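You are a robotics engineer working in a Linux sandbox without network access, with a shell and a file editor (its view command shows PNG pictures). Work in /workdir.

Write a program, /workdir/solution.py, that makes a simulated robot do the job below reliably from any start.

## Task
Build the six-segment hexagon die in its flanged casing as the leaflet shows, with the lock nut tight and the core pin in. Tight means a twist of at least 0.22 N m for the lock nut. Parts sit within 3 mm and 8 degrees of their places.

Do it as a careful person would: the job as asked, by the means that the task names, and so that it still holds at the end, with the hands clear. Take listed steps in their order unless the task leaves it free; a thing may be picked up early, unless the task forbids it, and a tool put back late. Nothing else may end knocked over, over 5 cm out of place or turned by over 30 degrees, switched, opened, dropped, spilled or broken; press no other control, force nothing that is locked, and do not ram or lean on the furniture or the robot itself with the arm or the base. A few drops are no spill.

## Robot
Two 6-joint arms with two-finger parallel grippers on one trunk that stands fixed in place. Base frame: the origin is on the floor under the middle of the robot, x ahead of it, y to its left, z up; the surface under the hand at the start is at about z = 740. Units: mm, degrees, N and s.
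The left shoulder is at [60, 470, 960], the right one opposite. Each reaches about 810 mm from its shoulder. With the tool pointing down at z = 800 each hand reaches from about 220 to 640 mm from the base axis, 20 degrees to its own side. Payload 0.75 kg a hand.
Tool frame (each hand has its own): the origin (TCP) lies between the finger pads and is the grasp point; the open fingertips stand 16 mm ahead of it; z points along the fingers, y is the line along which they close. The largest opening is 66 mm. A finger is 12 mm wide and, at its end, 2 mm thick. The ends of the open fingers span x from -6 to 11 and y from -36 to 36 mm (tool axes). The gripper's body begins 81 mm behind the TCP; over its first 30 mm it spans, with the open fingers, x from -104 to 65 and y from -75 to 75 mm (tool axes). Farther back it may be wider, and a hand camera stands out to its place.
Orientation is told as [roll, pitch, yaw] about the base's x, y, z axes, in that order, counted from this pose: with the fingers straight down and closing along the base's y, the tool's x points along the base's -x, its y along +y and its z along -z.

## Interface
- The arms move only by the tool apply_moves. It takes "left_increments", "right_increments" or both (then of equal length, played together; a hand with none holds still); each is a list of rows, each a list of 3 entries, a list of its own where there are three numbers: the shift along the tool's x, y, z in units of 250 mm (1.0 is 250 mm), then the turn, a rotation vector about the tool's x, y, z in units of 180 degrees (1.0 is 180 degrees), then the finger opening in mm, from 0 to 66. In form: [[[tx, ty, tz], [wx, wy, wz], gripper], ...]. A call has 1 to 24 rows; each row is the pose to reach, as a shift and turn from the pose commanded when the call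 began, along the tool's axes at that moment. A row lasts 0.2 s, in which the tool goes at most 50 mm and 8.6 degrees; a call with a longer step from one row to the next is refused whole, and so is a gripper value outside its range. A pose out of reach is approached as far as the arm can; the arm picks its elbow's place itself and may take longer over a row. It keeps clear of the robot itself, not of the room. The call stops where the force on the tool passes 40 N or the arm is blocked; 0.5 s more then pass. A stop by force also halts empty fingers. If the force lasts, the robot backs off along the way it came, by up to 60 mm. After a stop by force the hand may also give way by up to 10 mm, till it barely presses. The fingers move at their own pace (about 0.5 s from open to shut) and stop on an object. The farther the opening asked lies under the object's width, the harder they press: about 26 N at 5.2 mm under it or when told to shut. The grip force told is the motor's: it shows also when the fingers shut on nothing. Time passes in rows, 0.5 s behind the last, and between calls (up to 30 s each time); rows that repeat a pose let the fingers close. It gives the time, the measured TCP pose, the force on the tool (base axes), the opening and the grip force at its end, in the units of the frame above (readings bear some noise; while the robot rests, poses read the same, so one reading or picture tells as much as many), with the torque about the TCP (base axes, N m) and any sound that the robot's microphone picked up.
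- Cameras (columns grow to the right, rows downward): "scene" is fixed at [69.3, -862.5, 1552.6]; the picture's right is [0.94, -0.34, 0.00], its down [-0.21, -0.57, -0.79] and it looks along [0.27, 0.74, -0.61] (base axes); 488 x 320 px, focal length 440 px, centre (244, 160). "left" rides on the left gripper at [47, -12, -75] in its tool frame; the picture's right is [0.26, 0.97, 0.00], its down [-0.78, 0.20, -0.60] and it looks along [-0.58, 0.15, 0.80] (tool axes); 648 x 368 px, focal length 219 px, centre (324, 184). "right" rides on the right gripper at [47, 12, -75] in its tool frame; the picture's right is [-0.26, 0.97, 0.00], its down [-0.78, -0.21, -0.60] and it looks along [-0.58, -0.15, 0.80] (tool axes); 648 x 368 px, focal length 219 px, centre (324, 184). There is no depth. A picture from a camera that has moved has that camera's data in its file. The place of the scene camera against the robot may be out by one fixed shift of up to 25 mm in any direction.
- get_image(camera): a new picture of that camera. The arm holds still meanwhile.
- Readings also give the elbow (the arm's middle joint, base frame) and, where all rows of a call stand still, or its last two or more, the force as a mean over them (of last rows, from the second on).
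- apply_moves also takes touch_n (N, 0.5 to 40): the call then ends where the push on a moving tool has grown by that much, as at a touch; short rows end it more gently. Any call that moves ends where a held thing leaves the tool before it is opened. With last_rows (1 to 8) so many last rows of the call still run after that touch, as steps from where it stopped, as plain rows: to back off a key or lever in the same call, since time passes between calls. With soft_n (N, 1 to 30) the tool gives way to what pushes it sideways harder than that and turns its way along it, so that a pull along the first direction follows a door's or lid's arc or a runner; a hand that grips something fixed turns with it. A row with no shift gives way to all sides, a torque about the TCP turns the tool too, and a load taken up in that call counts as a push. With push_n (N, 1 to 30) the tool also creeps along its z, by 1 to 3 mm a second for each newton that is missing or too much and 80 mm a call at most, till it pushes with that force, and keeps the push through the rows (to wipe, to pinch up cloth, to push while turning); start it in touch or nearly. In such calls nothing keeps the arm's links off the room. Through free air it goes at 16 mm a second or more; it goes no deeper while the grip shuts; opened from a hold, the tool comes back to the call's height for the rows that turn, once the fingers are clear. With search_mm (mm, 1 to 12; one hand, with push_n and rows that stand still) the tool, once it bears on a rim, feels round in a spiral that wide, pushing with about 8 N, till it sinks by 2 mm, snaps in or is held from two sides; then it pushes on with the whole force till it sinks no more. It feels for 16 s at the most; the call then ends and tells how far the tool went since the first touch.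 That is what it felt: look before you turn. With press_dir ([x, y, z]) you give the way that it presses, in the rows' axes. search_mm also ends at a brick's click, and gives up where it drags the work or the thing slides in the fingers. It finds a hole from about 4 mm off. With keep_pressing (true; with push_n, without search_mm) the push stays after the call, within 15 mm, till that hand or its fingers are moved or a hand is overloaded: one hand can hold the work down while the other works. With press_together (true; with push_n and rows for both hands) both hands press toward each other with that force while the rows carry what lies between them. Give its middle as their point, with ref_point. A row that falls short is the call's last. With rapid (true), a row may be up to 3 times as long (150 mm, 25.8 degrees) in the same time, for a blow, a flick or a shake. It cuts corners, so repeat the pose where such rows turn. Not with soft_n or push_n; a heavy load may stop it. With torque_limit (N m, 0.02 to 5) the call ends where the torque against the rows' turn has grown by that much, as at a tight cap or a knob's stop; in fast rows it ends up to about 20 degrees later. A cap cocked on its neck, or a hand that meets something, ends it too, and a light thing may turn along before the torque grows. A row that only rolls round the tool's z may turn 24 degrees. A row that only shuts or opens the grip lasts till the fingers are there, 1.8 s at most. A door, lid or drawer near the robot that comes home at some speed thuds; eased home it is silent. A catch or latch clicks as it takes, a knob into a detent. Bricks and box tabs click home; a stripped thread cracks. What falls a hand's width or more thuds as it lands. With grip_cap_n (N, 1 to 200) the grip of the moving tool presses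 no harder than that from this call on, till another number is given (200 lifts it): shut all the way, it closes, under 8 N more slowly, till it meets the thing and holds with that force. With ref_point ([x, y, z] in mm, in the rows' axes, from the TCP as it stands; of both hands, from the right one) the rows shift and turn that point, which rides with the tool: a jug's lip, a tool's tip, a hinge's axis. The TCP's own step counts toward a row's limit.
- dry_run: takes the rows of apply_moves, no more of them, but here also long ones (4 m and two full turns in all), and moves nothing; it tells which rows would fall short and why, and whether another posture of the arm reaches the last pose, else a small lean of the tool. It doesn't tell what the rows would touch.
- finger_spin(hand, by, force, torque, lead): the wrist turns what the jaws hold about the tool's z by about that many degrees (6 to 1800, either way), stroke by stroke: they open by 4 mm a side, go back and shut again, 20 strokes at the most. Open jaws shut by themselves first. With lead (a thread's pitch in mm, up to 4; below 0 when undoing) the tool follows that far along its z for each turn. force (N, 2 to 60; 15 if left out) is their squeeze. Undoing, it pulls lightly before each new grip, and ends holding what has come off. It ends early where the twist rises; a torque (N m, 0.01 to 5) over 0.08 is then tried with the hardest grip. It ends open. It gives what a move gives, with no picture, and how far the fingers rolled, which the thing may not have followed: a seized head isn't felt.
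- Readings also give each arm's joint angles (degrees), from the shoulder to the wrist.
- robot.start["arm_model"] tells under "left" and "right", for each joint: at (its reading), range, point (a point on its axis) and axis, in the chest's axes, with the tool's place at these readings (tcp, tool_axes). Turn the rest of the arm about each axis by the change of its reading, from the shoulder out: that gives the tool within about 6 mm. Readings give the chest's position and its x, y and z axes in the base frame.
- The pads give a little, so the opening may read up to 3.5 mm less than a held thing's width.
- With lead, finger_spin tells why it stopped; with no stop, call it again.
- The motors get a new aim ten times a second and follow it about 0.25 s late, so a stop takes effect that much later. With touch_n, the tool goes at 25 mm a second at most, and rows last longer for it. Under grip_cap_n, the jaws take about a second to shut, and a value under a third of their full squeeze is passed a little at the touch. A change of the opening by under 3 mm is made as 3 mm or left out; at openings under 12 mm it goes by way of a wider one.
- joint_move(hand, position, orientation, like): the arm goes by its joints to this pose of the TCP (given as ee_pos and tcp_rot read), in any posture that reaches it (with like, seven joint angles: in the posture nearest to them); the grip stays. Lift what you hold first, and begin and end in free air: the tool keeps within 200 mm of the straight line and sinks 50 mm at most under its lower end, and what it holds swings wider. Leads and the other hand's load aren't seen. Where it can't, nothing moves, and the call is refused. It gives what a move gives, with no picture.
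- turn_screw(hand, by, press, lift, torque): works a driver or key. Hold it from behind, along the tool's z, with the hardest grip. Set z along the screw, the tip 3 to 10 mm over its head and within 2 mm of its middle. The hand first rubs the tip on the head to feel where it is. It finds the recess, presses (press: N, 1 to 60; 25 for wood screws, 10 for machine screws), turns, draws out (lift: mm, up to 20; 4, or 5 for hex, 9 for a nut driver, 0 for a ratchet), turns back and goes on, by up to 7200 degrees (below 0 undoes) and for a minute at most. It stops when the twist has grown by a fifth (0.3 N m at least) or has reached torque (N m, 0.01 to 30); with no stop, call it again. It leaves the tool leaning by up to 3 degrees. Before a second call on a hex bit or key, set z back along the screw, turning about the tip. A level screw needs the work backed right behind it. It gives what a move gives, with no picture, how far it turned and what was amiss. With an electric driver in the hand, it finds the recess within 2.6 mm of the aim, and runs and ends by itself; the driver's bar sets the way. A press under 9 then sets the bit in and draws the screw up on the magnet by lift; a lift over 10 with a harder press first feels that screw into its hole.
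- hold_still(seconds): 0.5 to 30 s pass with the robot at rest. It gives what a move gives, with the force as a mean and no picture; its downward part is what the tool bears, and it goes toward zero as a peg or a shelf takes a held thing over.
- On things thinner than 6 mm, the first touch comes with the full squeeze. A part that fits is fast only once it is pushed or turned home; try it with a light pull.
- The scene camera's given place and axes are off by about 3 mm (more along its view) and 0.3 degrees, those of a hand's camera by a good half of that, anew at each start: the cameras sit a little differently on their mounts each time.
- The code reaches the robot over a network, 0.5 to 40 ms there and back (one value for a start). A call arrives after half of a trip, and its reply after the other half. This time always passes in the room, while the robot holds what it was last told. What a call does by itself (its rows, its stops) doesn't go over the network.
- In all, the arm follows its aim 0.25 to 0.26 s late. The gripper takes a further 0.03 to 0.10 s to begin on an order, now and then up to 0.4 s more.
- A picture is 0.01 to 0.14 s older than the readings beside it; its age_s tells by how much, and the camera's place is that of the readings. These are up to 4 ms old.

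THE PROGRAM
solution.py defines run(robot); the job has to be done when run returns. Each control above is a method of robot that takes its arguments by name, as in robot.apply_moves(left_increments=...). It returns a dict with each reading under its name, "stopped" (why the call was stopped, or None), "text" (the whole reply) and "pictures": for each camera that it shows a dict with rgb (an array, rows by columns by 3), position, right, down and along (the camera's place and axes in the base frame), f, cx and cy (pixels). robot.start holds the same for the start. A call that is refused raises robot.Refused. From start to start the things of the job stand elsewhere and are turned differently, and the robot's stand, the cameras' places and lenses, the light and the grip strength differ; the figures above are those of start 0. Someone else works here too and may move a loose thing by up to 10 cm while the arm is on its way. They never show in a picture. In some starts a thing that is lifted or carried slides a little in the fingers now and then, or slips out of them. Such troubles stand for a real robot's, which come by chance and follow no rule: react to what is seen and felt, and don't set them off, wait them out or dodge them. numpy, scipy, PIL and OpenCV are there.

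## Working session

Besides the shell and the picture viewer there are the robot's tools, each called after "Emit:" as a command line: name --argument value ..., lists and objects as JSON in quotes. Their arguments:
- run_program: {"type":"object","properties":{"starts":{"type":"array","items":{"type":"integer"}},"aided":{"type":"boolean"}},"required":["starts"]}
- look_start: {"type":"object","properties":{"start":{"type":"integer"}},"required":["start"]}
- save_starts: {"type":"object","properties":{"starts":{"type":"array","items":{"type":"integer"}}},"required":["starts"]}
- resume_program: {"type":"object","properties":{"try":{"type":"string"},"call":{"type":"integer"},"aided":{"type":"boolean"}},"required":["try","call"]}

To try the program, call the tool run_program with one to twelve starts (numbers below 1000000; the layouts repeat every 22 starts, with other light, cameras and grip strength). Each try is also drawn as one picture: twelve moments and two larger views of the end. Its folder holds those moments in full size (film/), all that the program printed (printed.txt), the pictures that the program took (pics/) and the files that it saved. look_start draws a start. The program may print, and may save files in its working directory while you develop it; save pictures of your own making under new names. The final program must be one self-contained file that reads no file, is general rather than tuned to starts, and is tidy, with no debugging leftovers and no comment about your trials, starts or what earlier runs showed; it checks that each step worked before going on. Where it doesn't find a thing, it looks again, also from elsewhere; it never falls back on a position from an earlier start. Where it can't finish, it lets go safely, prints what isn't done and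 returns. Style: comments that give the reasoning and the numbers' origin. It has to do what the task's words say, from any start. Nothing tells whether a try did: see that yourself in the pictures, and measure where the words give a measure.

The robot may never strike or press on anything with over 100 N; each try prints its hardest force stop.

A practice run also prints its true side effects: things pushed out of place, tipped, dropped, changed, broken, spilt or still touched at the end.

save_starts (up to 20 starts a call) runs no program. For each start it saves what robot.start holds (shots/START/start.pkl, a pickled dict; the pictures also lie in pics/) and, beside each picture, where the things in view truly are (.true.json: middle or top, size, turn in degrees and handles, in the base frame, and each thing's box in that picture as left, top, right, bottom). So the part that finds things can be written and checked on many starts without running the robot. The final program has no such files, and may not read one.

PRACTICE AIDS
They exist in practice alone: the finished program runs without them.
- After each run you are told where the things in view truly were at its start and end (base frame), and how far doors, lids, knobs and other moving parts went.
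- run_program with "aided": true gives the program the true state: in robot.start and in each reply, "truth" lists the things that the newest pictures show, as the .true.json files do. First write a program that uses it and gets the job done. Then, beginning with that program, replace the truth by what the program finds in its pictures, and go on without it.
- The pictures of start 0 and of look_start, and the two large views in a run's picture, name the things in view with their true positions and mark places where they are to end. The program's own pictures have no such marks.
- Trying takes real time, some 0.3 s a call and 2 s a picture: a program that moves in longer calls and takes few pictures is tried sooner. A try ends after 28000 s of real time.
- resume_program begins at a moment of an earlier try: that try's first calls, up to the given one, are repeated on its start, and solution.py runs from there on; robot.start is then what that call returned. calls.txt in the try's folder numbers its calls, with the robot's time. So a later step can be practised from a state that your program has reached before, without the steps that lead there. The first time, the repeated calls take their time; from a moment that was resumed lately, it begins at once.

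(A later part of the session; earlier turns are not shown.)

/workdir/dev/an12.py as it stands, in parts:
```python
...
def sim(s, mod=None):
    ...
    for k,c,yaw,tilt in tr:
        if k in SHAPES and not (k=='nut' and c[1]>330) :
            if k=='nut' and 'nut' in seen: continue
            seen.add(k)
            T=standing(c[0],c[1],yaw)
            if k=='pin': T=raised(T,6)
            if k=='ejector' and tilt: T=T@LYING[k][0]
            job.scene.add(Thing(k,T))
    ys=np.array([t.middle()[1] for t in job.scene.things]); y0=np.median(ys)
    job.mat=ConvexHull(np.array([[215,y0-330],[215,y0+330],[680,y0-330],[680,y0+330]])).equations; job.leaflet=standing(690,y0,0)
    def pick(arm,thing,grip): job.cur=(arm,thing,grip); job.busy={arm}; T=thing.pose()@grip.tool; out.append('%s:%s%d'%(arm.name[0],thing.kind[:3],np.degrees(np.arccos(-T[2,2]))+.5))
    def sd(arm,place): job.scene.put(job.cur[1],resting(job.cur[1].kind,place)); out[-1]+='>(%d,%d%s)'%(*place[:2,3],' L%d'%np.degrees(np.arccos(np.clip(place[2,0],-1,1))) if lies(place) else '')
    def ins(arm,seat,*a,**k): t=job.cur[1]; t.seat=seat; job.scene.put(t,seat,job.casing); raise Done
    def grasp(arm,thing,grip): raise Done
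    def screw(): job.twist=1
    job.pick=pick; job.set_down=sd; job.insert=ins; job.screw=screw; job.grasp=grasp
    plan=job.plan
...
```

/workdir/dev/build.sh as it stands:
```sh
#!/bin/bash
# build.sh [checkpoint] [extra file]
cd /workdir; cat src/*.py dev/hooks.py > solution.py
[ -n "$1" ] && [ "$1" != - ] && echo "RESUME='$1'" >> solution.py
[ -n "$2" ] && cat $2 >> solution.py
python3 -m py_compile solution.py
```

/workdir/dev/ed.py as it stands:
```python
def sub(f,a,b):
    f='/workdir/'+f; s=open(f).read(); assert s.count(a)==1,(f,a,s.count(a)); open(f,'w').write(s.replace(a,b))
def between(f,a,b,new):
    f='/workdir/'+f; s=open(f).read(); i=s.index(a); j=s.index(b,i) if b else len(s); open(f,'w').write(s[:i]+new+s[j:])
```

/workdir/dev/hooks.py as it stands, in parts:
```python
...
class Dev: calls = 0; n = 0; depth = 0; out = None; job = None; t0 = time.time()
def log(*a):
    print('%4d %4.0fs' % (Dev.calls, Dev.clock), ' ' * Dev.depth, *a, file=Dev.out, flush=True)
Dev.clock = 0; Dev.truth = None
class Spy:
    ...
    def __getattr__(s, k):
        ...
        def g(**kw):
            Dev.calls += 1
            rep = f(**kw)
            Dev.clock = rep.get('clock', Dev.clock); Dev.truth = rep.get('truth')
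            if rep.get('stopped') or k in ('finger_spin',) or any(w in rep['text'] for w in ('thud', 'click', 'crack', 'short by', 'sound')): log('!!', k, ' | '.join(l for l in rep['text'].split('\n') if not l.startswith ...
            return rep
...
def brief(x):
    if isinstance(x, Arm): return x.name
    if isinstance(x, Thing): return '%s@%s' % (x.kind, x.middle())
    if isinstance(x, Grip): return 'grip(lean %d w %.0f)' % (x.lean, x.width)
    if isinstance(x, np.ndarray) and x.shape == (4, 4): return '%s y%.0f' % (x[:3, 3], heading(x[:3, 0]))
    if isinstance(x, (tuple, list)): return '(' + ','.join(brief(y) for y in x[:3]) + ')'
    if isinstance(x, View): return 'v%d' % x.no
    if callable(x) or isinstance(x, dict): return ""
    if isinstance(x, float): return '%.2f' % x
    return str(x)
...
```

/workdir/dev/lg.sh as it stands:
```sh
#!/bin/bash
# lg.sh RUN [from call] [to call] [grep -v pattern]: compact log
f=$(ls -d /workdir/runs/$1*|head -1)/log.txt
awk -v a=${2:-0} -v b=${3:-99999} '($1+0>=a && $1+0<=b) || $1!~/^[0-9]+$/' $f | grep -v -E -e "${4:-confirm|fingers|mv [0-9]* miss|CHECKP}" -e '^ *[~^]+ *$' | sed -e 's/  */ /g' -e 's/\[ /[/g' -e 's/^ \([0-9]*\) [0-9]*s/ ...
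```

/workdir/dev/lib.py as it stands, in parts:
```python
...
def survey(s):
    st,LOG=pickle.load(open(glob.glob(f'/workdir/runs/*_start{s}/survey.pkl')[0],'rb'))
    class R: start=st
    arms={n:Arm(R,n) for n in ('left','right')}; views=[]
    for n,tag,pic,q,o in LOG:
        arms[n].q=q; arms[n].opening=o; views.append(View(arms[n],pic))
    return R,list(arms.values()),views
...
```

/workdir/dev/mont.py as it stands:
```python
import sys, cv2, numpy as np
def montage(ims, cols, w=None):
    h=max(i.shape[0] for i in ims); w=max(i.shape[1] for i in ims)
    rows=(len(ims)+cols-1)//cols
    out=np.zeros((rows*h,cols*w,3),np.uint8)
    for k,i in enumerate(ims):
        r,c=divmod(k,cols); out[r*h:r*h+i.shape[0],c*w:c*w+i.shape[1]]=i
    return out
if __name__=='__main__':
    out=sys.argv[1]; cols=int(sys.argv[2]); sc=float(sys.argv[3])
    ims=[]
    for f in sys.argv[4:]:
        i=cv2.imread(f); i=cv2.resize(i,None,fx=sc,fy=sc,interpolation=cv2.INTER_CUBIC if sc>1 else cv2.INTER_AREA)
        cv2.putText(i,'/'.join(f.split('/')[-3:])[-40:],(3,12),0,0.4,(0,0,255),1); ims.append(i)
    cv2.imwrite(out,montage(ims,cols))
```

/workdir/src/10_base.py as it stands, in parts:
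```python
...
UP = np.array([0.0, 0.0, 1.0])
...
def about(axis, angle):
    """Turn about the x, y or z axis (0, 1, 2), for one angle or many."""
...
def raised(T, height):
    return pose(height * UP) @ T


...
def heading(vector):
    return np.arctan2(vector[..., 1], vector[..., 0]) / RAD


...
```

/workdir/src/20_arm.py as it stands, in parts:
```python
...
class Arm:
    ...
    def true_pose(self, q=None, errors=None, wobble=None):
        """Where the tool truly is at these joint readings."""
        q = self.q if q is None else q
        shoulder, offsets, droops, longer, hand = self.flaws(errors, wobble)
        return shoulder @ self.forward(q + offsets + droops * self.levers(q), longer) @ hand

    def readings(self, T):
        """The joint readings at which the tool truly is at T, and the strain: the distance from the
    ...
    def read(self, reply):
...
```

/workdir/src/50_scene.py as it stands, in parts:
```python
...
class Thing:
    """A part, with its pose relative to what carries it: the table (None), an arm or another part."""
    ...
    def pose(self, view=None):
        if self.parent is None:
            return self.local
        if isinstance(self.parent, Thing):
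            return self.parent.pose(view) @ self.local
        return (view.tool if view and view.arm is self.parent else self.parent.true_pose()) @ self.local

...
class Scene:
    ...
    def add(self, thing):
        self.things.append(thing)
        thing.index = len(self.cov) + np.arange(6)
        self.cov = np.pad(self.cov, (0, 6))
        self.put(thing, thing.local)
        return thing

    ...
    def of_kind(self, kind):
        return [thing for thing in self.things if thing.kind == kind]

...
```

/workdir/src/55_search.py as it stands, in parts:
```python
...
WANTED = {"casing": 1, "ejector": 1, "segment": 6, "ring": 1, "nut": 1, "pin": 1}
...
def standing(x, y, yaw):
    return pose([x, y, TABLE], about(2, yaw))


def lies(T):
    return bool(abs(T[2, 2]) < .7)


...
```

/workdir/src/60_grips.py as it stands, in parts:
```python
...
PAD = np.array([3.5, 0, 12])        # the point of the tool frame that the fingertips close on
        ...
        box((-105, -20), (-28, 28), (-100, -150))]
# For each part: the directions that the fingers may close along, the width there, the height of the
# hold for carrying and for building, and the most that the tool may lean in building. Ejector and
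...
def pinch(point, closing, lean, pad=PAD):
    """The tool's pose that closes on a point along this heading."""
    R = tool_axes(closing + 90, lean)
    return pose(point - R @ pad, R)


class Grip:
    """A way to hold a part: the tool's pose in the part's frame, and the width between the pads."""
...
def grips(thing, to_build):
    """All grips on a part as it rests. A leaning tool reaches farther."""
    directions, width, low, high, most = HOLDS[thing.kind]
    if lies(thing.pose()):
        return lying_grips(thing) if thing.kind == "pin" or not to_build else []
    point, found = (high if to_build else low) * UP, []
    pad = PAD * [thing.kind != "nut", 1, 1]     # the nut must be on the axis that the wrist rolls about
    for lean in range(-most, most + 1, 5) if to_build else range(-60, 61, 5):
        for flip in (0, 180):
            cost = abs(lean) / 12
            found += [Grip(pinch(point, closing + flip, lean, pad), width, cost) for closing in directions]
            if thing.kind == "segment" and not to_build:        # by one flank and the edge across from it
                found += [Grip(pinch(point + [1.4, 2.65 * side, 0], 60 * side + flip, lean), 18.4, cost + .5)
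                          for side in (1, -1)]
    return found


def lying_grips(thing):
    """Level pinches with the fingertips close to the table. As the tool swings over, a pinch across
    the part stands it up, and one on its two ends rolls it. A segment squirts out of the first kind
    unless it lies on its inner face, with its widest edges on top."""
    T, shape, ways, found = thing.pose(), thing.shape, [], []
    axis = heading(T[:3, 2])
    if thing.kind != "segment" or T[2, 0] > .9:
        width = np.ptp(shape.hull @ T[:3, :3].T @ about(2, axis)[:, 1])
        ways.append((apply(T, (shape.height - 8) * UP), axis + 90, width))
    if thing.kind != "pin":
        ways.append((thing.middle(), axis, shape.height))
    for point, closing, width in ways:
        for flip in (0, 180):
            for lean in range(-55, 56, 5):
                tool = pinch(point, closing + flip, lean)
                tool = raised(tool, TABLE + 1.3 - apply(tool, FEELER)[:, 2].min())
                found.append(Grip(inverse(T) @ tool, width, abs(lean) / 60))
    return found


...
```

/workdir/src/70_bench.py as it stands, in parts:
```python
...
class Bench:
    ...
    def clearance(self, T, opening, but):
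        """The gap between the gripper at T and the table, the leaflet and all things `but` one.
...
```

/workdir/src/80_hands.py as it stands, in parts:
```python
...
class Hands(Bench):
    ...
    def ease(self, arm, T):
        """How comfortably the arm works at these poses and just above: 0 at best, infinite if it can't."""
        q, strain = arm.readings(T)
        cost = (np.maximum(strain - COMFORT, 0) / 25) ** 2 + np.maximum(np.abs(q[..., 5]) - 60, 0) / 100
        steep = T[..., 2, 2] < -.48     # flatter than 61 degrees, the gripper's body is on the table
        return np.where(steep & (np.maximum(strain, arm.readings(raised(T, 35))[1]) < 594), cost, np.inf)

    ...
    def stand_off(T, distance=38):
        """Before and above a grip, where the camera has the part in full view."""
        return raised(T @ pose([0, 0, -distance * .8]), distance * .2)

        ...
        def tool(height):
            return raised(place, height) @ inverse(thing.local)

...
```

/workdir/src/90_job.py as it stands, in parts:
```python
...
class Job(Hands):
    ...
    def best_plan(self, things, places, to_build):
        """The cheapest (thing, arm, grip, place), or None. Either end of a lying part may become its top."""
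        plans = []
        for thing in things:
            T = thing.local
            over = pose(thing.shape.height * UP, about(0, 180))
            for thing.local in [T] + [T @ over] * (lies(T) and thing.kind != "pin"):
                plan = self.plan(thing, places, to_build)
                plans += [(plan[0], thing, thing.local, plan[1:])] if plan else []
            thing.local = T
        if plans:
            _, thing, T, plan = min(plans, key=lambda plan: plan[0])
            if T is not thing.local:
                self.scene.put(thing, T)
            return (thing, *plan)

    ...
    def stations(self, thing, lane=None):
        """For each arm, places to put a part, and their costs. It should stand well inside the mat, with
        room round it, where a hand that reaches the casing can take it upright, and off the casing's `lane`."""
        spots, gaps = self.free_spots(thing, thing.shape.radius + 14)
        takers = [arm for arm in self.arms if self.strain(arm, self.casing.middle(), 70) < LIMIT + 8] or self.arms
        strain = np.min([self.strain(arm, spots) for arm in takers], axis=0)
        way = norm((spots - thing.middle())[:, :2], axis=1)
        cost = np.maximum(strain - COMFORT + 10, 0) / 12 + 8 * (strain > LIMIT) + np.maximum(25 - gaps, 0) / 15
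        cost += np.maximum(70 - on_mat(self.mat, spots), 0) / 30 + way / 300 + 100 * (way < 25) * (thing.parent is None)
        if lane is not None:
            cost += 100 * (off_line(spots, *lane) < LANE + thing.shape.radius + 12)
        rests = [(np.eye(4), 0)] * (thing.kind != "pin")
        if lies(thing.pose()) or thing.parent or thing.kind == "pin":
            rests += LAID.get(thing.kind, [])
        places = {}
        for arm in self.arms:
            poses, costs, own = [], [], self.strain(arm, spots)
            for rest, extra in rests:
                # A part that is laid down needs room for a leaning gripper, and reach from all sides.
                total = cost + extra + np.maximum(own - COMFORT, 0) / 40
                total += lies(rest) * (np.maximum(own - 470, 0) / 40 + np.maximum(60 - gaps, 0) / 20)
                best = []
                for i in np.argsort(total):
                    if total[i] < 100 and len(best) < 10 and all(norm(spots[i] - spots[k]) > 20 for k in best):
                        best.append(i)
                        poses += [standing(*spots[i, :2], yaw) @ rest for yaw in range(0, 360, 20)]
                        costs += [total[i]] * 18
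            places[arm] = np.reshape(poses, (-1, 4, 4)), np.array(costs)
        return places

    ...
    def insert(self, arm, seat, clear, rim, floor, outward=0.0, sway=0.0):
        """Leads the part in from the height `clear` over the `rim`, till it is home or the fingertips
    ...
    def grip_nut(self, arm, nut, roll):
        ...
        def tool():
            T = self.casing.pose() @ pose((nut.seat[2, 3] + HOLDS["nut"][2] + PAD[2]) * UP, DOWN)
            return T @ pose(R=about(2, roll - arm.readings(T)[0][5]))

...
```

```bash
cd /workdir && python3 - <<'E'
import sys; sys.path.insert(0,'dev')
from ed import *
sub('dev/an12.py',"    ys=np.array(","    for k in WANTED: WANTED[k]=len(job.scene.of_kind(k))\n    ys=np.array(")
E
timeout 500 python3 dev/an12.py 2 3 4 5 6 7 8 9 10 2>&1 | cut -c1-420 | head -30
```

```text
2 14 1s l:SLIDE15>(479,123) r:eje0>(336,4) l:eje0 l:seg0 l:seg0 l:seg0 l:seg0 r:seg10>(336,4) l:seg0 r:rin20>(336,4) l:rin0 r:nut0>(336,4) l:nut0 r:pin50
3 12 0s r:eje0>(312,16) l:eje0 l:seg0 l:seg0 l:seg0 l:seg0 l:seg5 l:seg20>(444,172) l:seg0 l:rin10 l:nut0 TROUBLE no way to take hold of the pin
4 14 1s l:eje0 l:seg0 l:seg10 l:seg10 l:seg25>(504,160) l:seg0 r:seg15>(336,4) l:seg0 r:seg5>(336,4) l:seg0 l:rin0 r:nut0>(288,-20) l:nut0 r:pin35
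5 2 0s r:rin30>(336,4) TROUBLE no way to take hold of the ejector
6 17 1s l:SLIDE25>(458,110) r:eje10>(261,-36 L180) r:eje30>(288,40) l:eje0 l:seg0 l:seg0 l:seg10 l:seg10 l:seg50>(372,28) l:seg0 r:seg0>(288,-20) l:seg0 r:rin0>(336,4) l:rin0 r:nut0>(288,-20) l:nut0 r:pin40
7 15 0s r:eje20 r:seg0 r:seg25>(480,-236) r:seg0 r:seg35>(384,-80) r:seg0 l:seg25>(312,-8) r:seg0 l:seg40>(312,-8) r:seg0 l:seg0>(300,16) r:seg0 r:rin5 r:nut0 r:pin0
8 14 1s l:SLIDE15>(463,109) r:eje0>(288,-20) l:eje0 l:seg0 l:seg0 l:seg0 l:seg0 l:seg5 r:seg0>(336,4) l:seg0 l:rin5 r:nut0>(312,-8) l:nut0 r:pin40
9 12 0s l:eje60>(516,184) l:eje0 l:seg0 l:seg0 l:seg0 r:seg10 r:seg10 l:seg10 r:rin10 l:nut35>(432,76) l:nut0 r:pin15
10 14 0s r:eje40>(336,4) l:eje0 l:seg0 l:seg0 l:seg5 l:seg5 l:seg35>(360,16) l:seg0 l:seg25>(528,196) l:seg0 l:rin0 r:nut5>(336,4) l:nut0 r:pin45
```

```bash
cd /workdir && python3 - <<'E'
import json,glob
for t in json.load(open('shots/5/pics/000_scene.true.json'))['things']:
    if t['name'] in ('pin block','core pin','hex ejector','clamp ring','lock nut','flanged casing'): print({k:v for k,v in t.items() if k!='box'})
E
cat > /tmp/v5.py <<'E'
exec(open('/workdir/dev/lib.py').read())
R,arms,views=survey(5)
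ims=[v.rgb[:,:,::-1] for v in views if v.arm.name=='right'][2:6]
cv2.imwrite('/workdir/v/a.png',montage(ims,2))
E
python3 /tmp/v5.py
```

```text
{'name': 'flanged casing', 'centre': [496.0, 108.0, 757.0], 'size': [92.0, 58.0, 34.0], 'yaw': 79.0, 'tilt': 0, 'foot_top_z': [740.0, 774.0]}
{'name': 'hex ejector', 'centre': [624.0, -37.0, 759.0], 'size': [13.0, 15.0, 38.0], 'yaw': 75.0, 'tilt': 0, 'foot_top_z': [740.0, 778.0]}
{'name': 'clamp ring', 'centre': [548.0, -6.0, 748.0], 'size': [49.0, 49.0, 16.0], 'yaw': -27.0, 'tilt': 0, 'foot_top_z': [740.0, 756.0]}
{'name': 'core pin', 'centre': [631.0, -116.0, 779.0], 'size': [12.0, 12.0, 66.0], 'yaw': -84.0, 'tilt': 0, 'foot_top_z': [746.0, 812.0]}
{'name': 'lock nut', 'centre': [369.0, -141.0, 755.0], 'size': [58.0, 58.0, 30.0], 'yaw': 0.0, 'tilt': 0, 'foot_top_z': [740.0, 770.0]}
```

View /workdir/v/a.png

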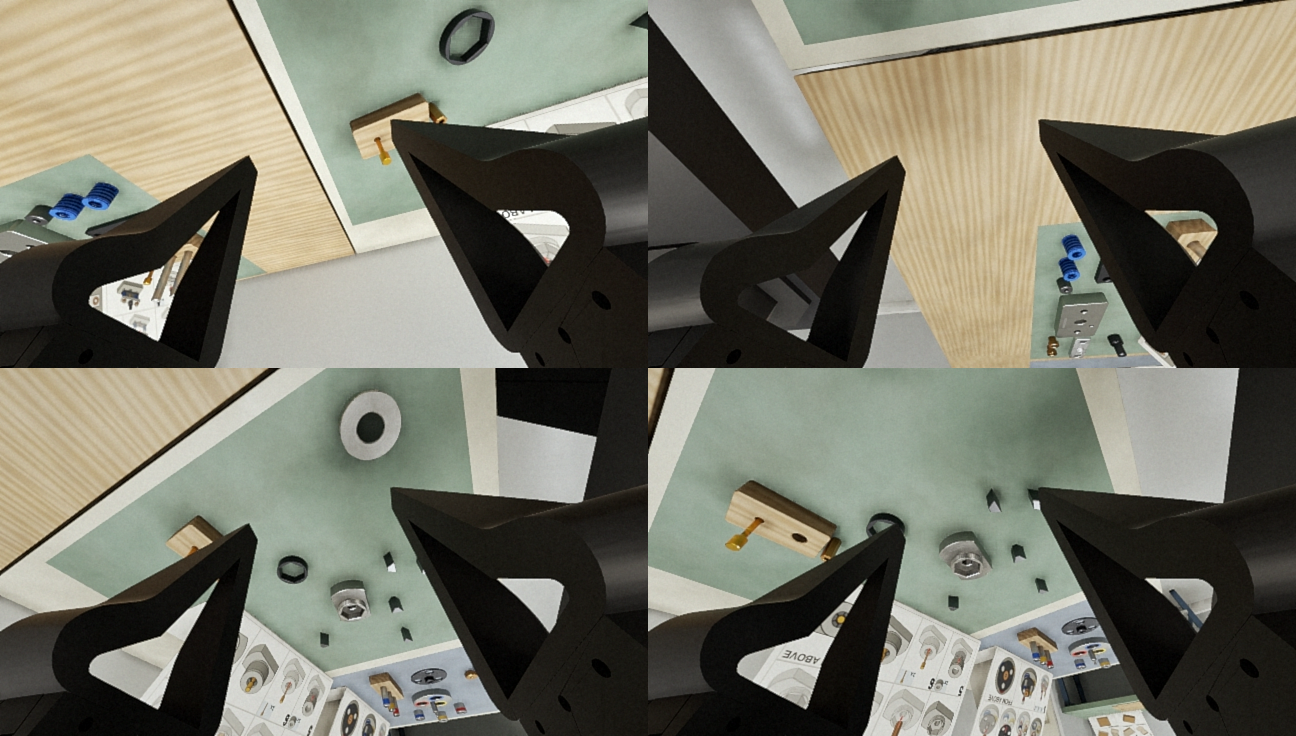

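```bash
cd /workdir && grep -h -o '"name": "pin block", "centre": [^]]*], "size": [^]]*]' shots/*/pics/*.true.json | sed 's/.*size//' | sort | uniq -c; python3 - <<'E'
import sys; sys.path.insert(0,'dev')
from ed import *
sub('src/90_job.py','''standing(*spots[i, :2], yaw) @ rest for yaw''','''raised(standing(*spots[i, :2], yaw) @ rest, 3 * lies(rest)) for yaw''')
sub('dev/an12.py',"    for k in WANTED:","""    if not job.scene.of_kind('block'):
        T=job.scene.of_kind('pin')[0].local; job.scene.add(Thing('block',raised(T,-6)@pose([-21,0,0])))
    for k in WANTED:""")
E
cat > /tmp/d.py <<'E'
exec(open('/workdir/dev/an12.py').read().split("if __name__")[0])
def mod(job):
    e=job.scene.of_kind('ejector')[0]
    for arm in job.arms:
        for g in grips(e,False):
            T=e.pose()@g.tool
            if job.ease(arm,T)<np.inf:
                gaps={}
                allt=list(job.scene.things)
                for t in allt:
                    job.scene.things=[t]; c=min(job.clearance(P,g.opening,e) for P in (T,job.stand_off(T)))
                    if c<6: gaps[t.kind]=round(c,1)
                job.scene.things=allt
                print(arm.name,'%.0f'%heading(T[:3,2]),'%.0f'%np.degrees(np.arccos(-T[2,2])),'x down' if T[2,0]<0 else 'x up','%.0f'%arm.readings(T)[1],gaps if len(gaps)<5 else ('all',min(gaps.values())))
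sim(5,mod); sim(3)
E
python3 /tmp/d.py 2>&1 | cut -c1-300 | head -50
```

```text
     54 ": [98.0, 56.0, 26.0]
right 45 50 x up 552 {'pin': np.float64(-6.7), 'block': np.float64(-0.0)}
right 45 45 x up 562 {'pin': np.float64(-6.7), 'block': np.float64(-0.0)}
right 45 40 x up 575 {'pin': np.float64(-6.6), 'block': np.float64(-0.0)}
right 45 35 x up 588 {'pin': np.float64(-6.4), 'block': np.float64(0.0)}
right 45 40 x down 580 {'pin': np.float64(-6.6), 'block': np.float64(-0.0)}
right 45 45 x down 567 {'pin': np.float64(-6.7), 'block': np.float64(-0.0)}
right 45 50 x down 555 {'pin': np.float64(-6.7), 'block': np.float64(-0.0)}
5 2 0s r:rin30>(336,4) TROUBLE no way to take hold of the ejector
3 12 0s r:eje0>(312,16) l:eje0 l:seg0 l:seg0 l:seg0 l:seg0 l:seg5 l:seg20>(444,172) l:seg0 l:rin10 l:nut0 TROUBLE no way to take hold of the pin
```

```bash
cd /workdir && python3 - <<'E'
import sys; sys.path.insert(0,'dev')
from ed import *
f='src/60_grips.py'
between(f,'''# For each part: the directions''','''WEIGHTS''','''# For each part: the directions that the fingers may close along, the width there, the heights of the
# holds for carrying, that of the hold for building, and the most that the tool may lean in building.
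# Ejector and segment are built in held so high that the fingers stay above what is in the casing already.
HOLDS = {
    "casing": (range(0, 180, 15), 50, [31.5], 31.5, 0),
    "ejector": (range(0, 180, 60), 13, [27, 38], 33, 20),
    "segment": ([0], 12, [20, 27], 26.8, 10),
    "ring": (range(0, 180, 15), 49, [10.5], 10.5, 10),
    "nut": (range(0, 180, 15), 58, [18], 18, 0),
    "pin": (range(0, 180, 10), 12, [61], 61, 55),
}
''')
between(f,'''    directions, width, low, high, most''','''def lying_grips''','''    directions, width, heights, height, most = HOLDS[thing.kind]
    if lies(thing.pose()):
        return lying_grips(thing) if thing.kind == "pin" or not to_build else []
    ways = [(np.zeros(3), closing, width, 0) for closing in directions]
    if thing.kind == "segment" and not to_build:        # by one flank and the edge across from it
        ways += [(np.array([1.4, 2.65 * side, 0]), 60 * side, 18.4, .5) for side in (1, -1)]
    if thing.kind == "ejector" and not to_build:        # across its corners
        ways += [(np.zeros(3), closing + 30, 14.5, 1.5) for closing in directions]
    pad = PAD * [thing.kind != "nut", 1, 1]     # the nut must be on the axis that the wrist rolls about
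    return [Grip(pinch(point + z * UP, closing + flip, lean, pad), width, cost + abs(lean) / 12 + k)
            for point, closing, width, cost in ways for flip in (0, 180)
            for k, z in enumerate([height] if to_build else heights)
            for lean in (range(-most, most + 1, 5) if to_build else range(-60, 61, 5))]


''')
sub('src/90_job.py','HOLDS["nut"][2]','HOLDS["nut"][3]')
E
cat > /tmp/d.py <<'E'
exec(open('/workdir/dev/an12.py').read().split("if __name__")[0])
def mod(job):
    e=job.scene.of_kind('pin')[0]; arm=job.arms[1]; poses,costs=job.stations(e)[arm]; print(len(poses),poses[::18,:2,3].ravel())
    n=0
    for g in grips(e,False):
            T=e.pose()@g.tool
            if job.ease(arm,T)<np.inf:
                c=min(job.clearance(P,g.opening,e) for P in (T,job.stand_off(T)))
                ok=np.flatnonzero(job.ease(arm,poses@g.tool)<np.inf)
                if len(ok) and n<15: n+=1; print('%.0f'%heading(T[:3,2]),'%.0f'%np.degrees(np.arccos(-T[2,2])),'%.1f'%c,len(ok),max(job.clearance(poses[k]@g.tool,g.opening,e) for k in ok))
sim(5); sim(3,mod)
E
python3 /tmp/d.py 2>&1 | cut -c1-300 | head -50
```

```text
5 13 1s r:eje50>(336,4) l:eje0 l:seg0 l:seg0 l:seg5 l:seg0 l:seg5 l:seg10 r:rin30>(336,4) l:rin0 r:nut0>(312,-8) l:nut0 r:pin50
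180 [243.05 -20.00 243.05   4.00 255.05  28.00 243.05 -44.00 255.05  52.00 279.05  40.00 267.05   4.00 231.05  28.00 255.05  76.00 219.05 -32.00]
-25 60 25.6 73 -6.7199293102694355
-25 55 29.6 83 -9.25027659924126
-25 50 28.7 78 -11.987462756993637
-25 45 27.9 70 -14.910656144107747
-25 45 26.6 75 0
-25 50 27.0 83 0
-25 55 27.7 88 0
-25 60 20.8 81 0
3 12 1s r:eje0>(312,16) l:eje0 l:seg0 l:seg0 l:seg0 l:seg0 l:seg5 l:seg20>(444,172) l:seg0 l:rin10 l:nut0 TROUBLE no way to take hold of the pin
```

```bash
cd /workdir && python3 - <<'E'
import sys; sys.path.insert(0,'dev')
from ed import *
sub('src/60_grips.py','"pin": (range(0, 180, 10), 12','"pin": ([90], 12')
between('src/90_job.py','''        """The cheapest (thing, arm''','''            thing.local = T
''','''        """The cheapest (thing, arm, grip, place), or None. Either end of a lying part may become
        its top, and any side of the standing pin its front."""
        plans = []
        for thing in things:
            T = thing.local
            if thing.kind == "pin":
                alike = [T @ pose(R=about(2, yaw)) for yaw in range(10, 180, 10) if not lies(T)]
            else:
                alike = [T @ pose(thing.shape.height * UP, about(0, 180))] * lies(T)
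            for thing.local in [T] + alike:
                plan = self.plan(thing, places, to_build)
                plans += [(plan[0], thing, thing.local, plan[1:])] if plan else []
''')
E
timeout 500 python3 dev/an12.py 3 6 2 10 2>&1 | cut -c1-420 | head -30; python3 - <<'E'
import sys; sys.path.insert(0,'/workdir/dev')
from ed import *
sub('dev/hooks.py',"""            if rep.get('stopped') or""","""            if rep.get('stopped') and 'left the tool' in rep['stopped']: log('SLIP at', *[(a.true_pose()[:3, 3], a.held.kind) for a in Dev.job.arms if a.held], rep['left_ee_pos'], rep['right_ee_pos'])
            if rep.get('stopped') or""")
E
dev/build.sh -
```

```text
3 14 1s r:eje0>(312,16) l:eje0 l:seg0 l:seg0 l:seg0 l:seg0 l:seg5 l:seg20>(444,172) l:seg0 l:rin10 l:nut0 r:pin45>(283,8 L176) l:pin5>(279,76 L176) l:pin30
6 17 1s l:SLIDE25>(458,110) r:eje10>(261,-36 L180) r:eje30>(288,40) l:eje0 l:seg0 l:seg0 l:seg10 l:seg10 l:seg50>(372,28) l:seg0 r:seg0>(288,-20) l:seg0 r:rin0>(336,4) l:rin0 r:nut0>(288,-20) l:nut0 r:pin40
2 14 1s l:SLIDE15>(479,123) r:eje0>(336,4) l:eje0 l:seg0 l:seg0 l:seg0 l:seg0 r:seg10>(336,4) l:seg0 r:rin20>(336,4) l:rin0 r:nut0>(336,4) l:nut0 r:pin50
10 14 1s r:eje40>(336,4) l:eje0 l:seg0 l:seg0 l:seg5 l:seg5 l:seg35>(360,16) l:seg0 l:seg25>(528,196) l:seg0 l:rin0 r:nut5>(336,4) l:nut0 r:pin45
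```

Emit:
run_program --starts '[3,6,12,13,15,16,17,19]' --aided true

```text
start 3: the program ran to its end; ended at 92 s after 60 calls; force stops 0; side effects: none; picture: runs/019_start3/film.png
truly, at the start (base frame, mm): flanged casing middle [466.0, 270.0, 757.0], turned 159.0 degrees; hex ejector middle [464.0, -76.0, 759.0], turned -7.0 degrees; carbide segment middle [402.0, 65.0, 754.0], turned 76.0 degrees; carbide segment middle [447.0, 90.0, 754.0], turned 114.0 degrees; carbide segment middle [442.0, 46.0, 754.0], turned -82.0 degrees; carbide segment middle [496.0, 434.0, 754.0], turned 15.0 degrees; carbide segment middle [444.0, 130.0, 754.0], turned -168.0 degrees; carbide segment middle [616.0, 167.0, 754.0], turned 72.0 degrees; clamp ring middle [373.0, -44.0, 748.0], turned -4.0 degrees; core pin middle [575.0, -97.0, 779.0], turned -75.0 degrees; lock nut middle [525.0, 125.0, 755.0], turned 79.0 degrees; blue piercing punch middle [560.0, 521.0, 779.0], turned -90.0 degrees; keeper disc middle [440.0, 575.0, 748.0], turned -75.0 degrees; pin block middle [569.0, -76.0, 753.0], turned -75.0 degrees; punch stand middle [560.0, 565.0, 752.0], turned -90.0 degrees; red upsetting punch middle [560.0, 609.0, 779.0], turned -90.0 degrees
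truly, at the end (base frame, mm): flanged casing middle [466.0, 270.0, 757.0], turned 159.0 degrees; hex ejector middle [464.0, -76.0, 759.0], turned -7.0 degrees; carbide segment middle [402.0, 65.0, 754.0], turned 76.0 degrees; carbide segment middle [447.0, 90.0, 754.0], turned 114.0 degrees; carbide segment middle [442.0, 46.0, 754.0], turned -82.0 degrees; carbide segment middle [496.0, 434.0, 754.0], turned 15.0 degrees; carbide segment middle [444.0, 130.0, 754.0], turned -168.0 degrees; carbide segment middle [616.0, 167.0, 754.0], turned 72.0 degrees; clamp ring middle [373.0, -44.0, 748.0], turned -4.0 degrees; core pin middle [575.0, -97.0, 779.0], turned -75.0 degrees; lock nut middle [525.0, 125.0, 755.0], turned 79.0 degrees; pin block middle [569.0, -76.0, 753.0], turned -75.0 degrees; keeper disc middle [440.0, 575.0, 748.0], turned -75.0 degrees; blue piercing punch middle [560.0, 521.0, 779.0], turned -90.0 degrees; yellow hexagon punch middle [560.0, 565.0, 778.0], turned -90.0 degrees; punch stand middle [560.0, 565.0, 752.0], turned -90.0 degrees
EXC AttributeError("'Grip' object has no attribute 'lean'")
calls 60 real 579

start 6: the program ran to its end; ended at 182 s after 95 calls; force stops 0; side effects: none; picture: runs/019_start6/film.png
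truly, at the start (base frame, mm): flanged casing middle [518.0, 20.0, 757.0], turned -167.0 degrees; hex ejector middle [365.0, -138.0, 747.0], turned -37.0 degrees; carbide segment middle [326.0, -163.0, 754.0], turned 144.0 degrees; carbide segment middle [596.0, 5.0, 754.0], turned 25.0 degrees; carbide segment middle [440.0, 28.0, 754.0], turned -91.0 degrees; carbide segment middle [377.0, 42.0, 754.0], turned -31.0 degrees; carbide segment middle [324.0, -17.0, 754.0], turned 127.0 degrees; carbide segment middle [271.0, -88.0, 754.0], turned -128.0 degrees; clamp ring middle [382.0, -91.0, 748.0], turned -67.0 degrees; core pin middle [537.0, -162.0, 779.0], turned -53.0 degrees; lock nut middle [395.0, -209.0, 755.0], turned 95.0 degrees; pin block middle [525.0, -145.0, 753.0], turned -53.0 degrees
truly, at the end (base frame, mm): flanged casing middle [458.0, 109.0, 757.0], turned -167.0 degrees; hex ejector middle [365.0, -138.0, 747.0], turned -37.0 degrees; carbide segment middle [326.0, -163.0, 754.0], turned 144.0 degrees; carbide segment middle [596.0, 5.0, 754.0], turned 25.0 degrees; carbide segment middle [440.0, 28.0, 754.0], turned -91.0 degrees; carbide segment middle [377.0, 42.0, 754.0], turned -31.0 degrees; carbide segment middle [324.0, -17.0, 754.0], turned 127.0 degrees; carbide segment middle [271.0, -88.0, 754.0], turned -128.0 degrees; clamp ring middle [382.0, -91.0, 748.0], turned -67.0 degrees; core pin middle [537.0, -162.0, 779.0], turned -53.0 degrees; lock nut middle [395.0, -209.0, 755.0], turned 95.0 degrees; blue piercing punch middle [510.0, 371.0, 779.0], turned -90.0 degrees; pin block middle [525.0, -145.0, 753.0], turned -53.0 degrees; leaflet middle [733.0, -4.0, 873.0], turned -93.0 degrees; punch stand middle [510.0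, 415.0, 752.0], turned -90.0 degrees
EXC AttributeError("'Grip' object has no attribute 'lean'")
calls 95 real 476

start 12: the program ran to its end; ended at 140 s after 69 calls; force stops 0; side effects: none; picture: runs/019_start12/film.png
truly, at the start (base frame, mm): flanged casing middle [476.0, 84.0, 757.0], turned 105.0 degrees; hex ejector middle [306.0, -341.0, 759.0], turned -75.0 degrees; carbide segment middle [608.0, -94.0, 754.0], turned 86.0 degrees; carbide segment middle [505.0, -30.0, 754.0], turned -38.0 degrees; carbide segment middle [296.0, 92.0, 754.0], turned -151.0 degrees; carbide segment middle [443.0, -147.0, 754.0], turned 29.0 degrees; carbide segment middle [580.0, -39.0, 754.0], turned -128.0 degrees; carbide segment middle [397.0, -9.0, 754.0], turned -178.0 degrees; clamp ring middle [422.0, -248.0, 748.0], turned 23.0 degrees; core pin middle [573.0, -320.0, 779.0], turned -79.0 degrees; lock nut middle [363.0, -108.0, 755.0], turned -126.0 degrees; thumb nut middle [335.0, 350.0, 748.0], turned -90.0 degrees; keeper disc middle [440.0, 325.0, 748.0], turned -75.0 degrees; blue piercing punch middle [560.0, 271.0, 779.0], turned -90.0 degrees
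truly, at the end (base frame, mm): flanged casing middle [476.0, 84.0, 757.0], turned 105.0 degrees; hex ejector middle [306.0, -341.0, 759.0], turned -75.0 degrees; carbide segment middle [608.0, -94.0, 754.0], turned 86.0 degrees; carbide segment middle [505.0, -30.0, 754.0], turned -38.0 degrees; carbide segment middle [296.0, 92.0, 754.0], turned -151.0 degrees; carbide segment middle [443.0, -147.0, 754.0], turned 29.0 degrees; carbide segment middle [580.0, -39.0, 754.0], turned -128.0 degrees; carbide segment middle [397.0, -9.0, 754.0], turned -178.0 degrees; clamp ring middle [422.0, -248.0, 748.0], turned 23.0 degrees; core pin middle [573.0, -320.0, 779.0], turned -79.0 degrees; lock nut middle [363.0, -108.0, 755.0], turned -126.0 degrees; pin block middle [569.0, -300.0, 753.0], turned -79.0 degrees; thumb nut middle [335.0, 350.0, 748.0], turned -90.0 degrees; cassette base middle [465.0, 480.0, 769.0], turned -90.0 degrees; keeper disc middle [440.0, 325.0, 748.0], turned -75.0 degrees; red upsetting punch middle [560.0, 359.0, 779.0], turned -90.0 degrees
EXC AttributeError("'Grip' object has no attribute 'lean'")
calls 69 real 575

start 13: the program ran to its end; ended at 96 s after 62 calls; force stops 0; side effects: none; picture: runs/019_start13/film.png
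truly, at the start (base frame, mm): flanged casing middle [376.0, -107.0, 757.0], turned 31.0 degrees; hex ejector middle [343.0, 50.0, 759.0], turned -62.0 degrees; carbide segment middle [467.0, -48.0, 754.0], turned -179.0 degrees; carbide segment middle [317.0, -197.0, 754.0], turned 94.0 degrees; carbide segment middle [339.0, 133.0, 754.0], turned 113.0 degrees; carbide segment middle [422.0, 79.0, 754.0], turned 97.0 degrees; carbide segment middle [565.0, -210.0, 754.0], turned -16.0 degrees; carbide segment middle [266.0, 49.0, 754.0], turned 83.0 degrees; clamp ring middle [419.0, -296.0, 748.0], turned 64.0 degrees; core pin middle [497.0, -279.0, 779.0], turned -95.0 degrees; lock nut middle [570.0, -82.0, 755.0], turned 84.0 degrees; pin block middle [499.0, -258.0, 753.0], turned -95.0 degrees; blue piercing punch middle [510.0, 321.0, 779.0], turned -90.0 degrees; keeper disc middle [390.0, 375.0, 748.0], turned -75.0 degrees; yellow hexagon punch middle [510.0, 365.0, 778.0], turned -90.0 degrees; thumb nut middle [285.0, 400.0, 748.0], turned -90.0 degrees
truly, at the end (base frame, mm): flanged casing middle [376.0, -107.0, 757.0], turned 31.0 degrees; hex ejector middle [343.0, 50.0, 759.0], turned -62.0 degrees; carbide segment middle [467.0, -48.0, 754.0], turned -179.0 degrees; carbide segment middle [317.0, -197.0, 754.0], turned 94.0 degrees; carbide segment middle [339.0, 133.0, 754.0], turned 113.0 degrees; carbide segment middle [422.0, 79.0, 754.0], turned 97.0 degrees; carbide segment middle [565.0, -210.0, 754.0], turned -16.0 degrees; carbide segment middle [266.0, 49.0, 754.0], turned 83.0 degrees; clamp ring middle [419.0, -296.0, 748.0], turned 64.0 degrees; core pin middle [497.0, -279.0, 779.0], turned -95.0 degrees; lock nut middle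 [570.0, -82.0, 755.0], turned 84.0 degrees; keeper disc middle [390.0, 375.0, 748.0], turned -75.0 degrees; pin block middle [499.0, -258.0, 753.0], turned -95.0 degrees; cassette base middle [415.0, 530.0, 769.0], turned -90.0 degrees; red upsetting punch middle [510.0, 409.0, 779.0], turned -90.0 degrees; yellow hexagon punch middle [510.0, 365.0, 778.0], turned -90.0 degrees
EXC AttributeError("'Grip' object has no attribute 'lean'")
calls 62 real 344

start 15: the program ran to its end; ended at 245 s after 128 calls; force stops 0; side effects: none; picture: runs/019_start15/film.png
truly, at the start (base frame, mm): flanged casing middle [521.0, 161.0, 757.0], turned -122.0 degrees; hex ejector middle [396.0, -159.0, 759.0], turned 54.0 degrees; carbide segment middle [454.0, 67.0, 754.0], turned 73.0 degrees; carbide segment middle [424.0, 115.0, 754.0], turned -82.0 degrees; carbide segment middle [374.0, -20.0, 754.0], turned -29.0 degrees; carbide segment middle [406.0, 456.0, 754.0], turned 21.0 degrees; carbide segment middle [287.0, 189.0, 754.0], turned -142.0 degrees; carbide segment middle [338.0, 116.0, 754.0], turned -155.0 degrees; clamp ring middle [262.0, -52.0, 748.0], turned -33.0 degrees; core pin middle [525.0, -38.0, 779.0], turned -112.0 degrees; lock nut middle [354.0, -88.0, 755.0], turned -62.0 degrees; pin block middle [533.0, -19.0, 753.0], turned -112.0 degrees; blue piercing punch middle [510.0, 521.0, 779.0], turned -90.0 degrees; yellow hexagon punch middle [510.0, 565.0, 778.0], turned -90.0 degrees; keeper disc middle [390.0, 575.0, 748.0], turned -75.0 degrees; punch stand middle [510.0, 565.0, 752.0], turned -90.0 degrees
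truly, at the end (base frame, mm): flanged casing middle [521.0, 161.0, 757.0], turned -122.0 degrees; hex ejector middle [396.0, -159.0, 759.0], turned 54.0 degrees; carbide segment middle [454.0, 67.0, 754.0], turned 73.0 degrees; carbide segment middle [424.0, 115.0, 754.0], turned -82.0 degrees; carbide segment middle [374.0, -20.0, 754.0], turned -29.0 degrees; carbide segment middle [406.0, 456.0, 754.0], turned 21.0 degrees; carbide segment middle [287.0, 189.0, 754.0], turned -142.0 degrees; carbide segment middle [338.0, 116.0, 754.0], turned -155.0 degrees; clamp ring middle [262.0, -52.0, 748.0], turned -33.0 degrees; core pin middle [525.0, -38.0, 779.0], turned -112.0 degrees; lock nut middle [354.0, -88.0, 755.0], turned -62.0 degrees; thumb nut middle [285.0, 600.0, 748.0], turned -90.0 degrees; keeper disc middle [390.0, 575.0, 748.0], turned -75.0 degrees; blue piercing punch middle [510.0, 521.0, 779.0], turned -90.0 degrees; pin block middle [533.0, -19.0, 753.0], turned -112.0 degrees; yellow hexagon punch middle [510.0, 565.0, 778.0], turned -90.0 degrees
EXC AttributeError("'Grip' object has no attribute 'lean'")
calls 128 real 829

start 16: the program ran to its end; ended at 92 s after 59 calls; force stops 0; side effects: none; picture: runs/019_start16/film.png
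truly, at the start (base frame, mm): flanged casing middle [429.0, 288.0, 757.0], turned 163.0 degrees; hex ejector middle [587.0, 121.0, 759.0], turned -18.0 degrees; carbide segment middle [381.0, -66.0, 754.0], turned 173.0 degrees; carbide segment middle [475.0, 87.0, 754.0], turned 135.0 degrees; carbide segment middle [560.0, 216.0, 754.0], turned 35.0 degrees; carbide segment middle [386.0, 177.0, 754.0], turned 69.0 degrees; carbide segment middle [637.0, 215.0, 754.0], turned 111.0 degrees; carbide segment middle [472.0, 127.0, 754.0], turned 39.0 degrees; clamp ring middle [361.0, -176.0, 748.0], turned -162.0 degrees; core pin middle [472.0, -86.0, 779.0], turned -109.0 degrees; lock nut middle [577.0, 25.0, 755.0], turned -75.0 degrees; pin block middle [479.0, -66.0, 753.0], turned -109.0 degrees; blue piercing punch middle [610.0, 421.0, 779.0], turned -90.0 degrees; thumb nut middle [385.0, 500.0, 748.0], turned -90.0 degrees; keeper disc middle [490.0, 475.0, 748.0], turned -75.0 degrees; yellow hexagon punch middle [610.0, 465.0, 778.0], turned -90.0 degrees
truly, at the end (base frame, mm): flanged casing middle [429.0, 288.0, 757.0], turned 163.0 degrees; hex ejector middle [587.0, 121.0, 759.0], turned -18.0 degrees; carbide segment middle [381.0, -66.0, 754.0], turned 173.0 degrees; carbide segment middle [475.0, 87.0, 754.0], turned 135.0 degrees; carbide segment middle [560.0, 216.0, 754.0], turned 35.0 degrees; carbide segment middle [386.0, 177.0, 754.0], turned 69.0 degrees; carbide segment middle [637.0, 215.0, 754.0], turned 111.0 degrees; carbide segment middle [472.0, 127.0, 754.0], turned 39.0 degrees; clamp ring middle [361.0, -176.0, 748.0], turned -162.0 degrees; core pin middle [472.0, -86.0, 779.0], turned -109.0 degrees; lock nut middle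 [577.0, 25.0, 755.0], turned -75.0 degrees; pin block middle [479.0, -66.0, 753.0], turned -109.0 degrees; thumb nut middle [385.0, 500.0, 748.0], turned -90.0 degrees; keeper disc middle [490.0, 475.0, 748.0], turned -75.0 degrees; cassette base middle [515.0, 630.0, 769.0], turned -90.0 degrees; blue piercing punch middle [610.0, 421.0, 779.0], turned -90.0 degrees
EXC AttributeError("'Grip' object has no attribute 'lean'")
calls 59 real 302

start 17: the program ran to its end; ended at 1377 s after 697 calls; force stops 0; side effects: none; picture: runs/019_start17/film.png
truly, at the start (base frame, mm): flanged casing middle [571.0, 202.0, 757.0], turned -163.0 degrees; hex ejector middle [617.0, -125.0, 759.0], turned -71.0 degrees; carbide segment middle [420.0, 258.0, 754.0], turned 49.0 degrees; carbide segment middle [355.0, -75.0, 754.0], turned -32.0 degrees; carbide segment middle [460.0, 96.0, 754.0], turned 170.0 degrees; carbide segment middle [525.0, -112.0, 754.0], turned -82.0 degrees; carbide segment middle [355.0, 24.0, 754.0], turned -159.0 degrees; carbide segment middle [446.0, 325.0, 754.0], turned -153.0 degrees; clamp ring middle [366.0, 90.0, 748.0], turned -28.0 degrees; core pin middle [450.0, -104.0, 779.0], turned -54.0 degrees; lock nut middle [528.0, 51.0, 755.0], turned -114.0 degrees; pin block middle [438.0, -87.0, 753.0], turned -54.0 degrees; blue piercing punch middle [560.0, 471.0, 779.0], turned -90.0 degrees; keeper disc middle [440.0, 525.0, 748.0], turned -75.0 degrees; punch stand middle [560.0, 515.0, 752.0], turned -90.0 degrees; thumb nut middle [335.0, 550.0, 748.0], turned -90.0 degrees
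truly, at the end (base frame, mm): flanged casing middle [571.0, 202.0, 757.0], turned -163.0 degrees; hex ejector middle [617.0, -125.0, 759.0], turned -71.0 degrees; carbide segment middle [420.0, 258.0, 754.0], turned 49.0 degrees; carbide segment middle [355.0, -75.0, 754.0], turned -32.0 degrees; carbide segment middle [460.0, 96.0, 754.0], turned 170.0 degrees; carbide segment middle [525.0, -112.0, 754.0], turned -82.0 degrees; carbide segment middle [355.0, 24.0, 754.0], turned -159.0 degrees; carbide segment middle [446.0, 325.0, 754.0], turned -153.0 degrees; clamp ring middle [366.0, 90.0, 748.0], turned -28.0 degrees; core pin middle [450.0, -104.0, 779.0], turned -54.0 degrees; lock nut middle [528.0, 51.0, 755.0], turned -114.0 degrees; pin block middle [438.0, -87.0, 753.0], turned -54.0 degrees; keeper disc middle [440.0, 525.0, 748.0], turned -75.0 degrees; blue piercing punch middle [560.0, 471.0, 779.0], turned -90.0 degrees; leaflet middle [761.0, 195.0, 873.0], turned -87.0 degrees; punch stand middle [560.0, 515.0, 752.0], turned -90.0 degrees
Trouble: can't find the ejector
Trouble: can't find the ejector
EXC AttributeError("'Grip' object has no attribute 'lean'")
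calls 697 real 1964

start 19: the program ran to its end; ended at 146 s after 74 calls; force stops 0; side effects: none; picture: runs/019_start19/film.png
truly, at the start (base frame, mm): flanged casing middle [414.0, -105.0, 757.0], turned -73.0 degrees; hex ejector middle [520.0, -121.0, 759.0], turned 88.0 degrees; carbide segment middle [307.0, 158.0, 754.0], turned 118.0 degrees; carbide segment middle [560.0, 69.0, 754.0], turned 105.0 degrees; carbide segment middle [489.0, 86.0, 754.0], turned -91.0 degrees; carbide segment middle [528.0, -65.0, 754.0], turned -32.0 degrees; carbide segment middle [491.0, -7.0, 754.0], turned -161.0 degrees; carbide segment middle [627.0, -189.0, 754.0], turned 10.0 degrees; clamp ring middle [523.0, 215.0, 748.0], turned 147.0 degrees; core pin middle [522.0, -236.0, 779.0], turned -97.0 degrees; lock nut middle [401.0, -215.0, 755.0], turned 113.0 degrees; pin block middle [525.0, -215.0, 753.0], turned -97.0 degrees
truly, at the end (base frame, mm): flanged casing middle [414.0, -105.0, 757.0], turned -73.0 degrees; hex ejector middle [520.0, -121.0, 759.0], turned 88.0 degrees; carbide segment middle [307.0, 158.0, 754.0], turned 118.0 degrees; carbide segment middle [560.0, 69.0, 754.0], turned 105.0 degrees; carbide segment middle [489.0, 86.0, 754.0], turned -91.0 degrees; carbide segment middle [528.0, -65.0, 754.0], turned -32.0 degrees; carbide segment middle [491.0, -7.0, 754.0], turned -161.0 degrees; carbide segment middle [627.0, -189.0, 754.0], turned 10.0 degrees; clamp ring middle [523.0, 215.0, 748.0], turned 147.0 degrees; core pin middle [522.0, -236.0, 779.0], turned -97.0 degrees; lock nut middle [401.0, -215.0, 755.0], turned 113.0 degrees; thumb nut middle [335.0, 450.0, 748.0], turned -90.0 degrees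; pin block middle [525.0, -215.0, 753.0], turned -97.0 degrees; keeper disc middle [440.0, 425.0, 748.0], turned -75.0 degrees; cassette base middle [465.0, 580.0, 769.0], turned -90.0 degrees; yellow hexagon punch middle [560.0, 415.0, 778.0], turned -90.0 degrees
EXC AttributeError("'Grip' object has no attribute 'lean'")
calls 74 real 705
```

```bash
cd /workdir && python3 - <<'E'
import sys; sys.path.insert(0,'/workdir/dev')
from ed import *
sub('dev/hooks.py',"'grip(lean %d w %.0f)' % (x.lean, x.width)","'grip(lean %d w %.0f)' % (np.degrees(np.arccos(np.clip(-x.tool[2, 2], -1, 1))) + .5, x.width)")
sub('dev/hooks.py',"def log(*a):\n","def log(*a):\n    a = [x if isinstance(x, str) else str(x) for x in a]\n")
E
for s in 12 15 17 19; do echo == $s; W=120 dev/lg.sh 019_start$s 0 130 'confirm|fingers|mv |CHECKP|adj|things|File|truth|^ [a-z(]' | head -24; done
```

```text
== 12
4 > survey 0
60 < survey (v1,v2,v3) 
60 > inspect (v1,v2,v3) segment@[421.6 -405.1 746.2]
69 > inspect (v1,v2,v3) segment@[289.9 97.4 754.0]
69 > build ejector
69 > shift (ejector@[303.2 -343.9 759.1])
69 Traceback (most recent call last):
 (EXTRA or Job.run)(job)
 self.step()
 return _step(self)
 self.build(step)
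 try: r = f(self, *a, **k)
 try: r = f(self, *a, **k)
 self.pick(arm, thing, grip)
 log('>', name, *[brief(x) for x in a]); Dev.depth += 1
 if isinstance(x, Grip): return 'grip(lean %d w %.0f)' % (x.lean, x.width)
AttributeError: 'Grip' object has no attribute 'lean'

== 15
4 > survey 0
61 < survey (v1,v2,v3) 
61 > inspect (v1,v2,v3) nut@[344.0 -81.0 755.0]
68 > inspect (v1,v2,v3) segment@[405.7 452.4 754.0]
68 > inspect (v1,v2,v3) ring@[251.5 -46.8 748.0]
75 > inspect (v1,v2,v3) ejector@[387.4 -152.6 759.0]
75 > inspect (v1,v2,v3) pin@[674.9 -161.8 744.9]
86 > inspect (v1,v2,v3) casing@[515.7 154.1 757.0]
97 > inspect (v1,v2,v3) segment@[279.1 188.2 754.0]
105 > inspect (v1,v2,v3) pin@[464.0 -164.3 744.9]
119 > inspect (v1,v2,v3) segment@[227.4 -166.7 754.0]
128 > build ejector
128 > shift (ejector@[388.0 -155.8 759.0])
128 Traceback (most recent call last):
 (EXTRA or Job.run)(job)
 self.step()
 return _step(self)
 self.build(step)
 try: r = f(self, *a, **k)
 try: r = f(self, *a, **k)
 self.pick(arm, thing, grip)
 log('>', name, *[brief(x) for x in a]); Dev.depth += 1
 if isinstance(x, Grip): return 'grip(lean %d w %.0f)' % (x.lean, x.width)
AttributeError: 'Grip' object has no attribute 'lean'
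== 17
4 > survey 0
62 < survey (v1,v2,v3) 
62 > inspect (v1,v2,v3) segment@[466.6 100.7 754.0]
72 > inspect (v1,v2,v3) ring@[370.7 94.9 748.0]
79 > inspect (v1,v2,v3) nut@[534.9 55.7 755.0]
88 > inspect (v1,v2,v3) segment@[536.5 197.0 746.2]
95 > inspect (v1,v2,v3) segment@[535.5 209.8 746.2]
103 > inspect (v1,v2,v3) segment@[242.4 164.9 754.0]
111 > inspect (v1,v2,v3) ejector@[563.2 454.9 746.7]
120 > inspect (v1,v2,v3) segment@[539.7 491.6 746.0]
129 > seek ejector
129 > survey 0
 (EXTRA or Job.run)(job)
 self.step()
 return _step(self)
 self.build(step)
 try: r = f(self, *a, **k)
 try: r = f(self, *a, **k)
 self.pick(arm, thing, grip)
 log('>', name, *[brief(x) for x in a]); Dev.depth += 1
 if isinstance(x, Grip): return 'grip(lean %d w %.0f)' % (x.lean, x.width)
AttributeError: 'Grip' object has no attribute 'lean'

== 19
4 > survey 0
63 < survey (v1,v2,v3) 
63 > inspect (v1,v2,v3) nut@[397.4 -214.3 755.0]
63 > inspect (v1,v2,v3) ring@[519.1 228.2 748.0]
63 > inspect (v1,v2,v3) ejector@[519.0 -117.6 759.0]
63 > inspect (v1,v2,v3) pin@[297.4 -322.6 744.9]
74 > inspect (v1,v2,v3) segment@[628.2 -186.8 754.0]
74 > inspect (v1,v2,v3) casing@[409.9 -101.8 757.0]
74 > build ejector
74 Traceback (most recent call last):
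 (EXTRA or Job.run)(job)
 self.step()
 return _step(self)
 self.build(step)
 try: r = f(self, *a, **k)
 self.pick(arm, thing, grip)
 log('>', name, *[brief(x) for x in a]); Dev.depth += 1
 if isinstance(x, Grip): return 'grip(lean %d w %.0f)' % (x.lean, x.width)
AttributeError: 'Grip' object has no attribute 'lean'
```

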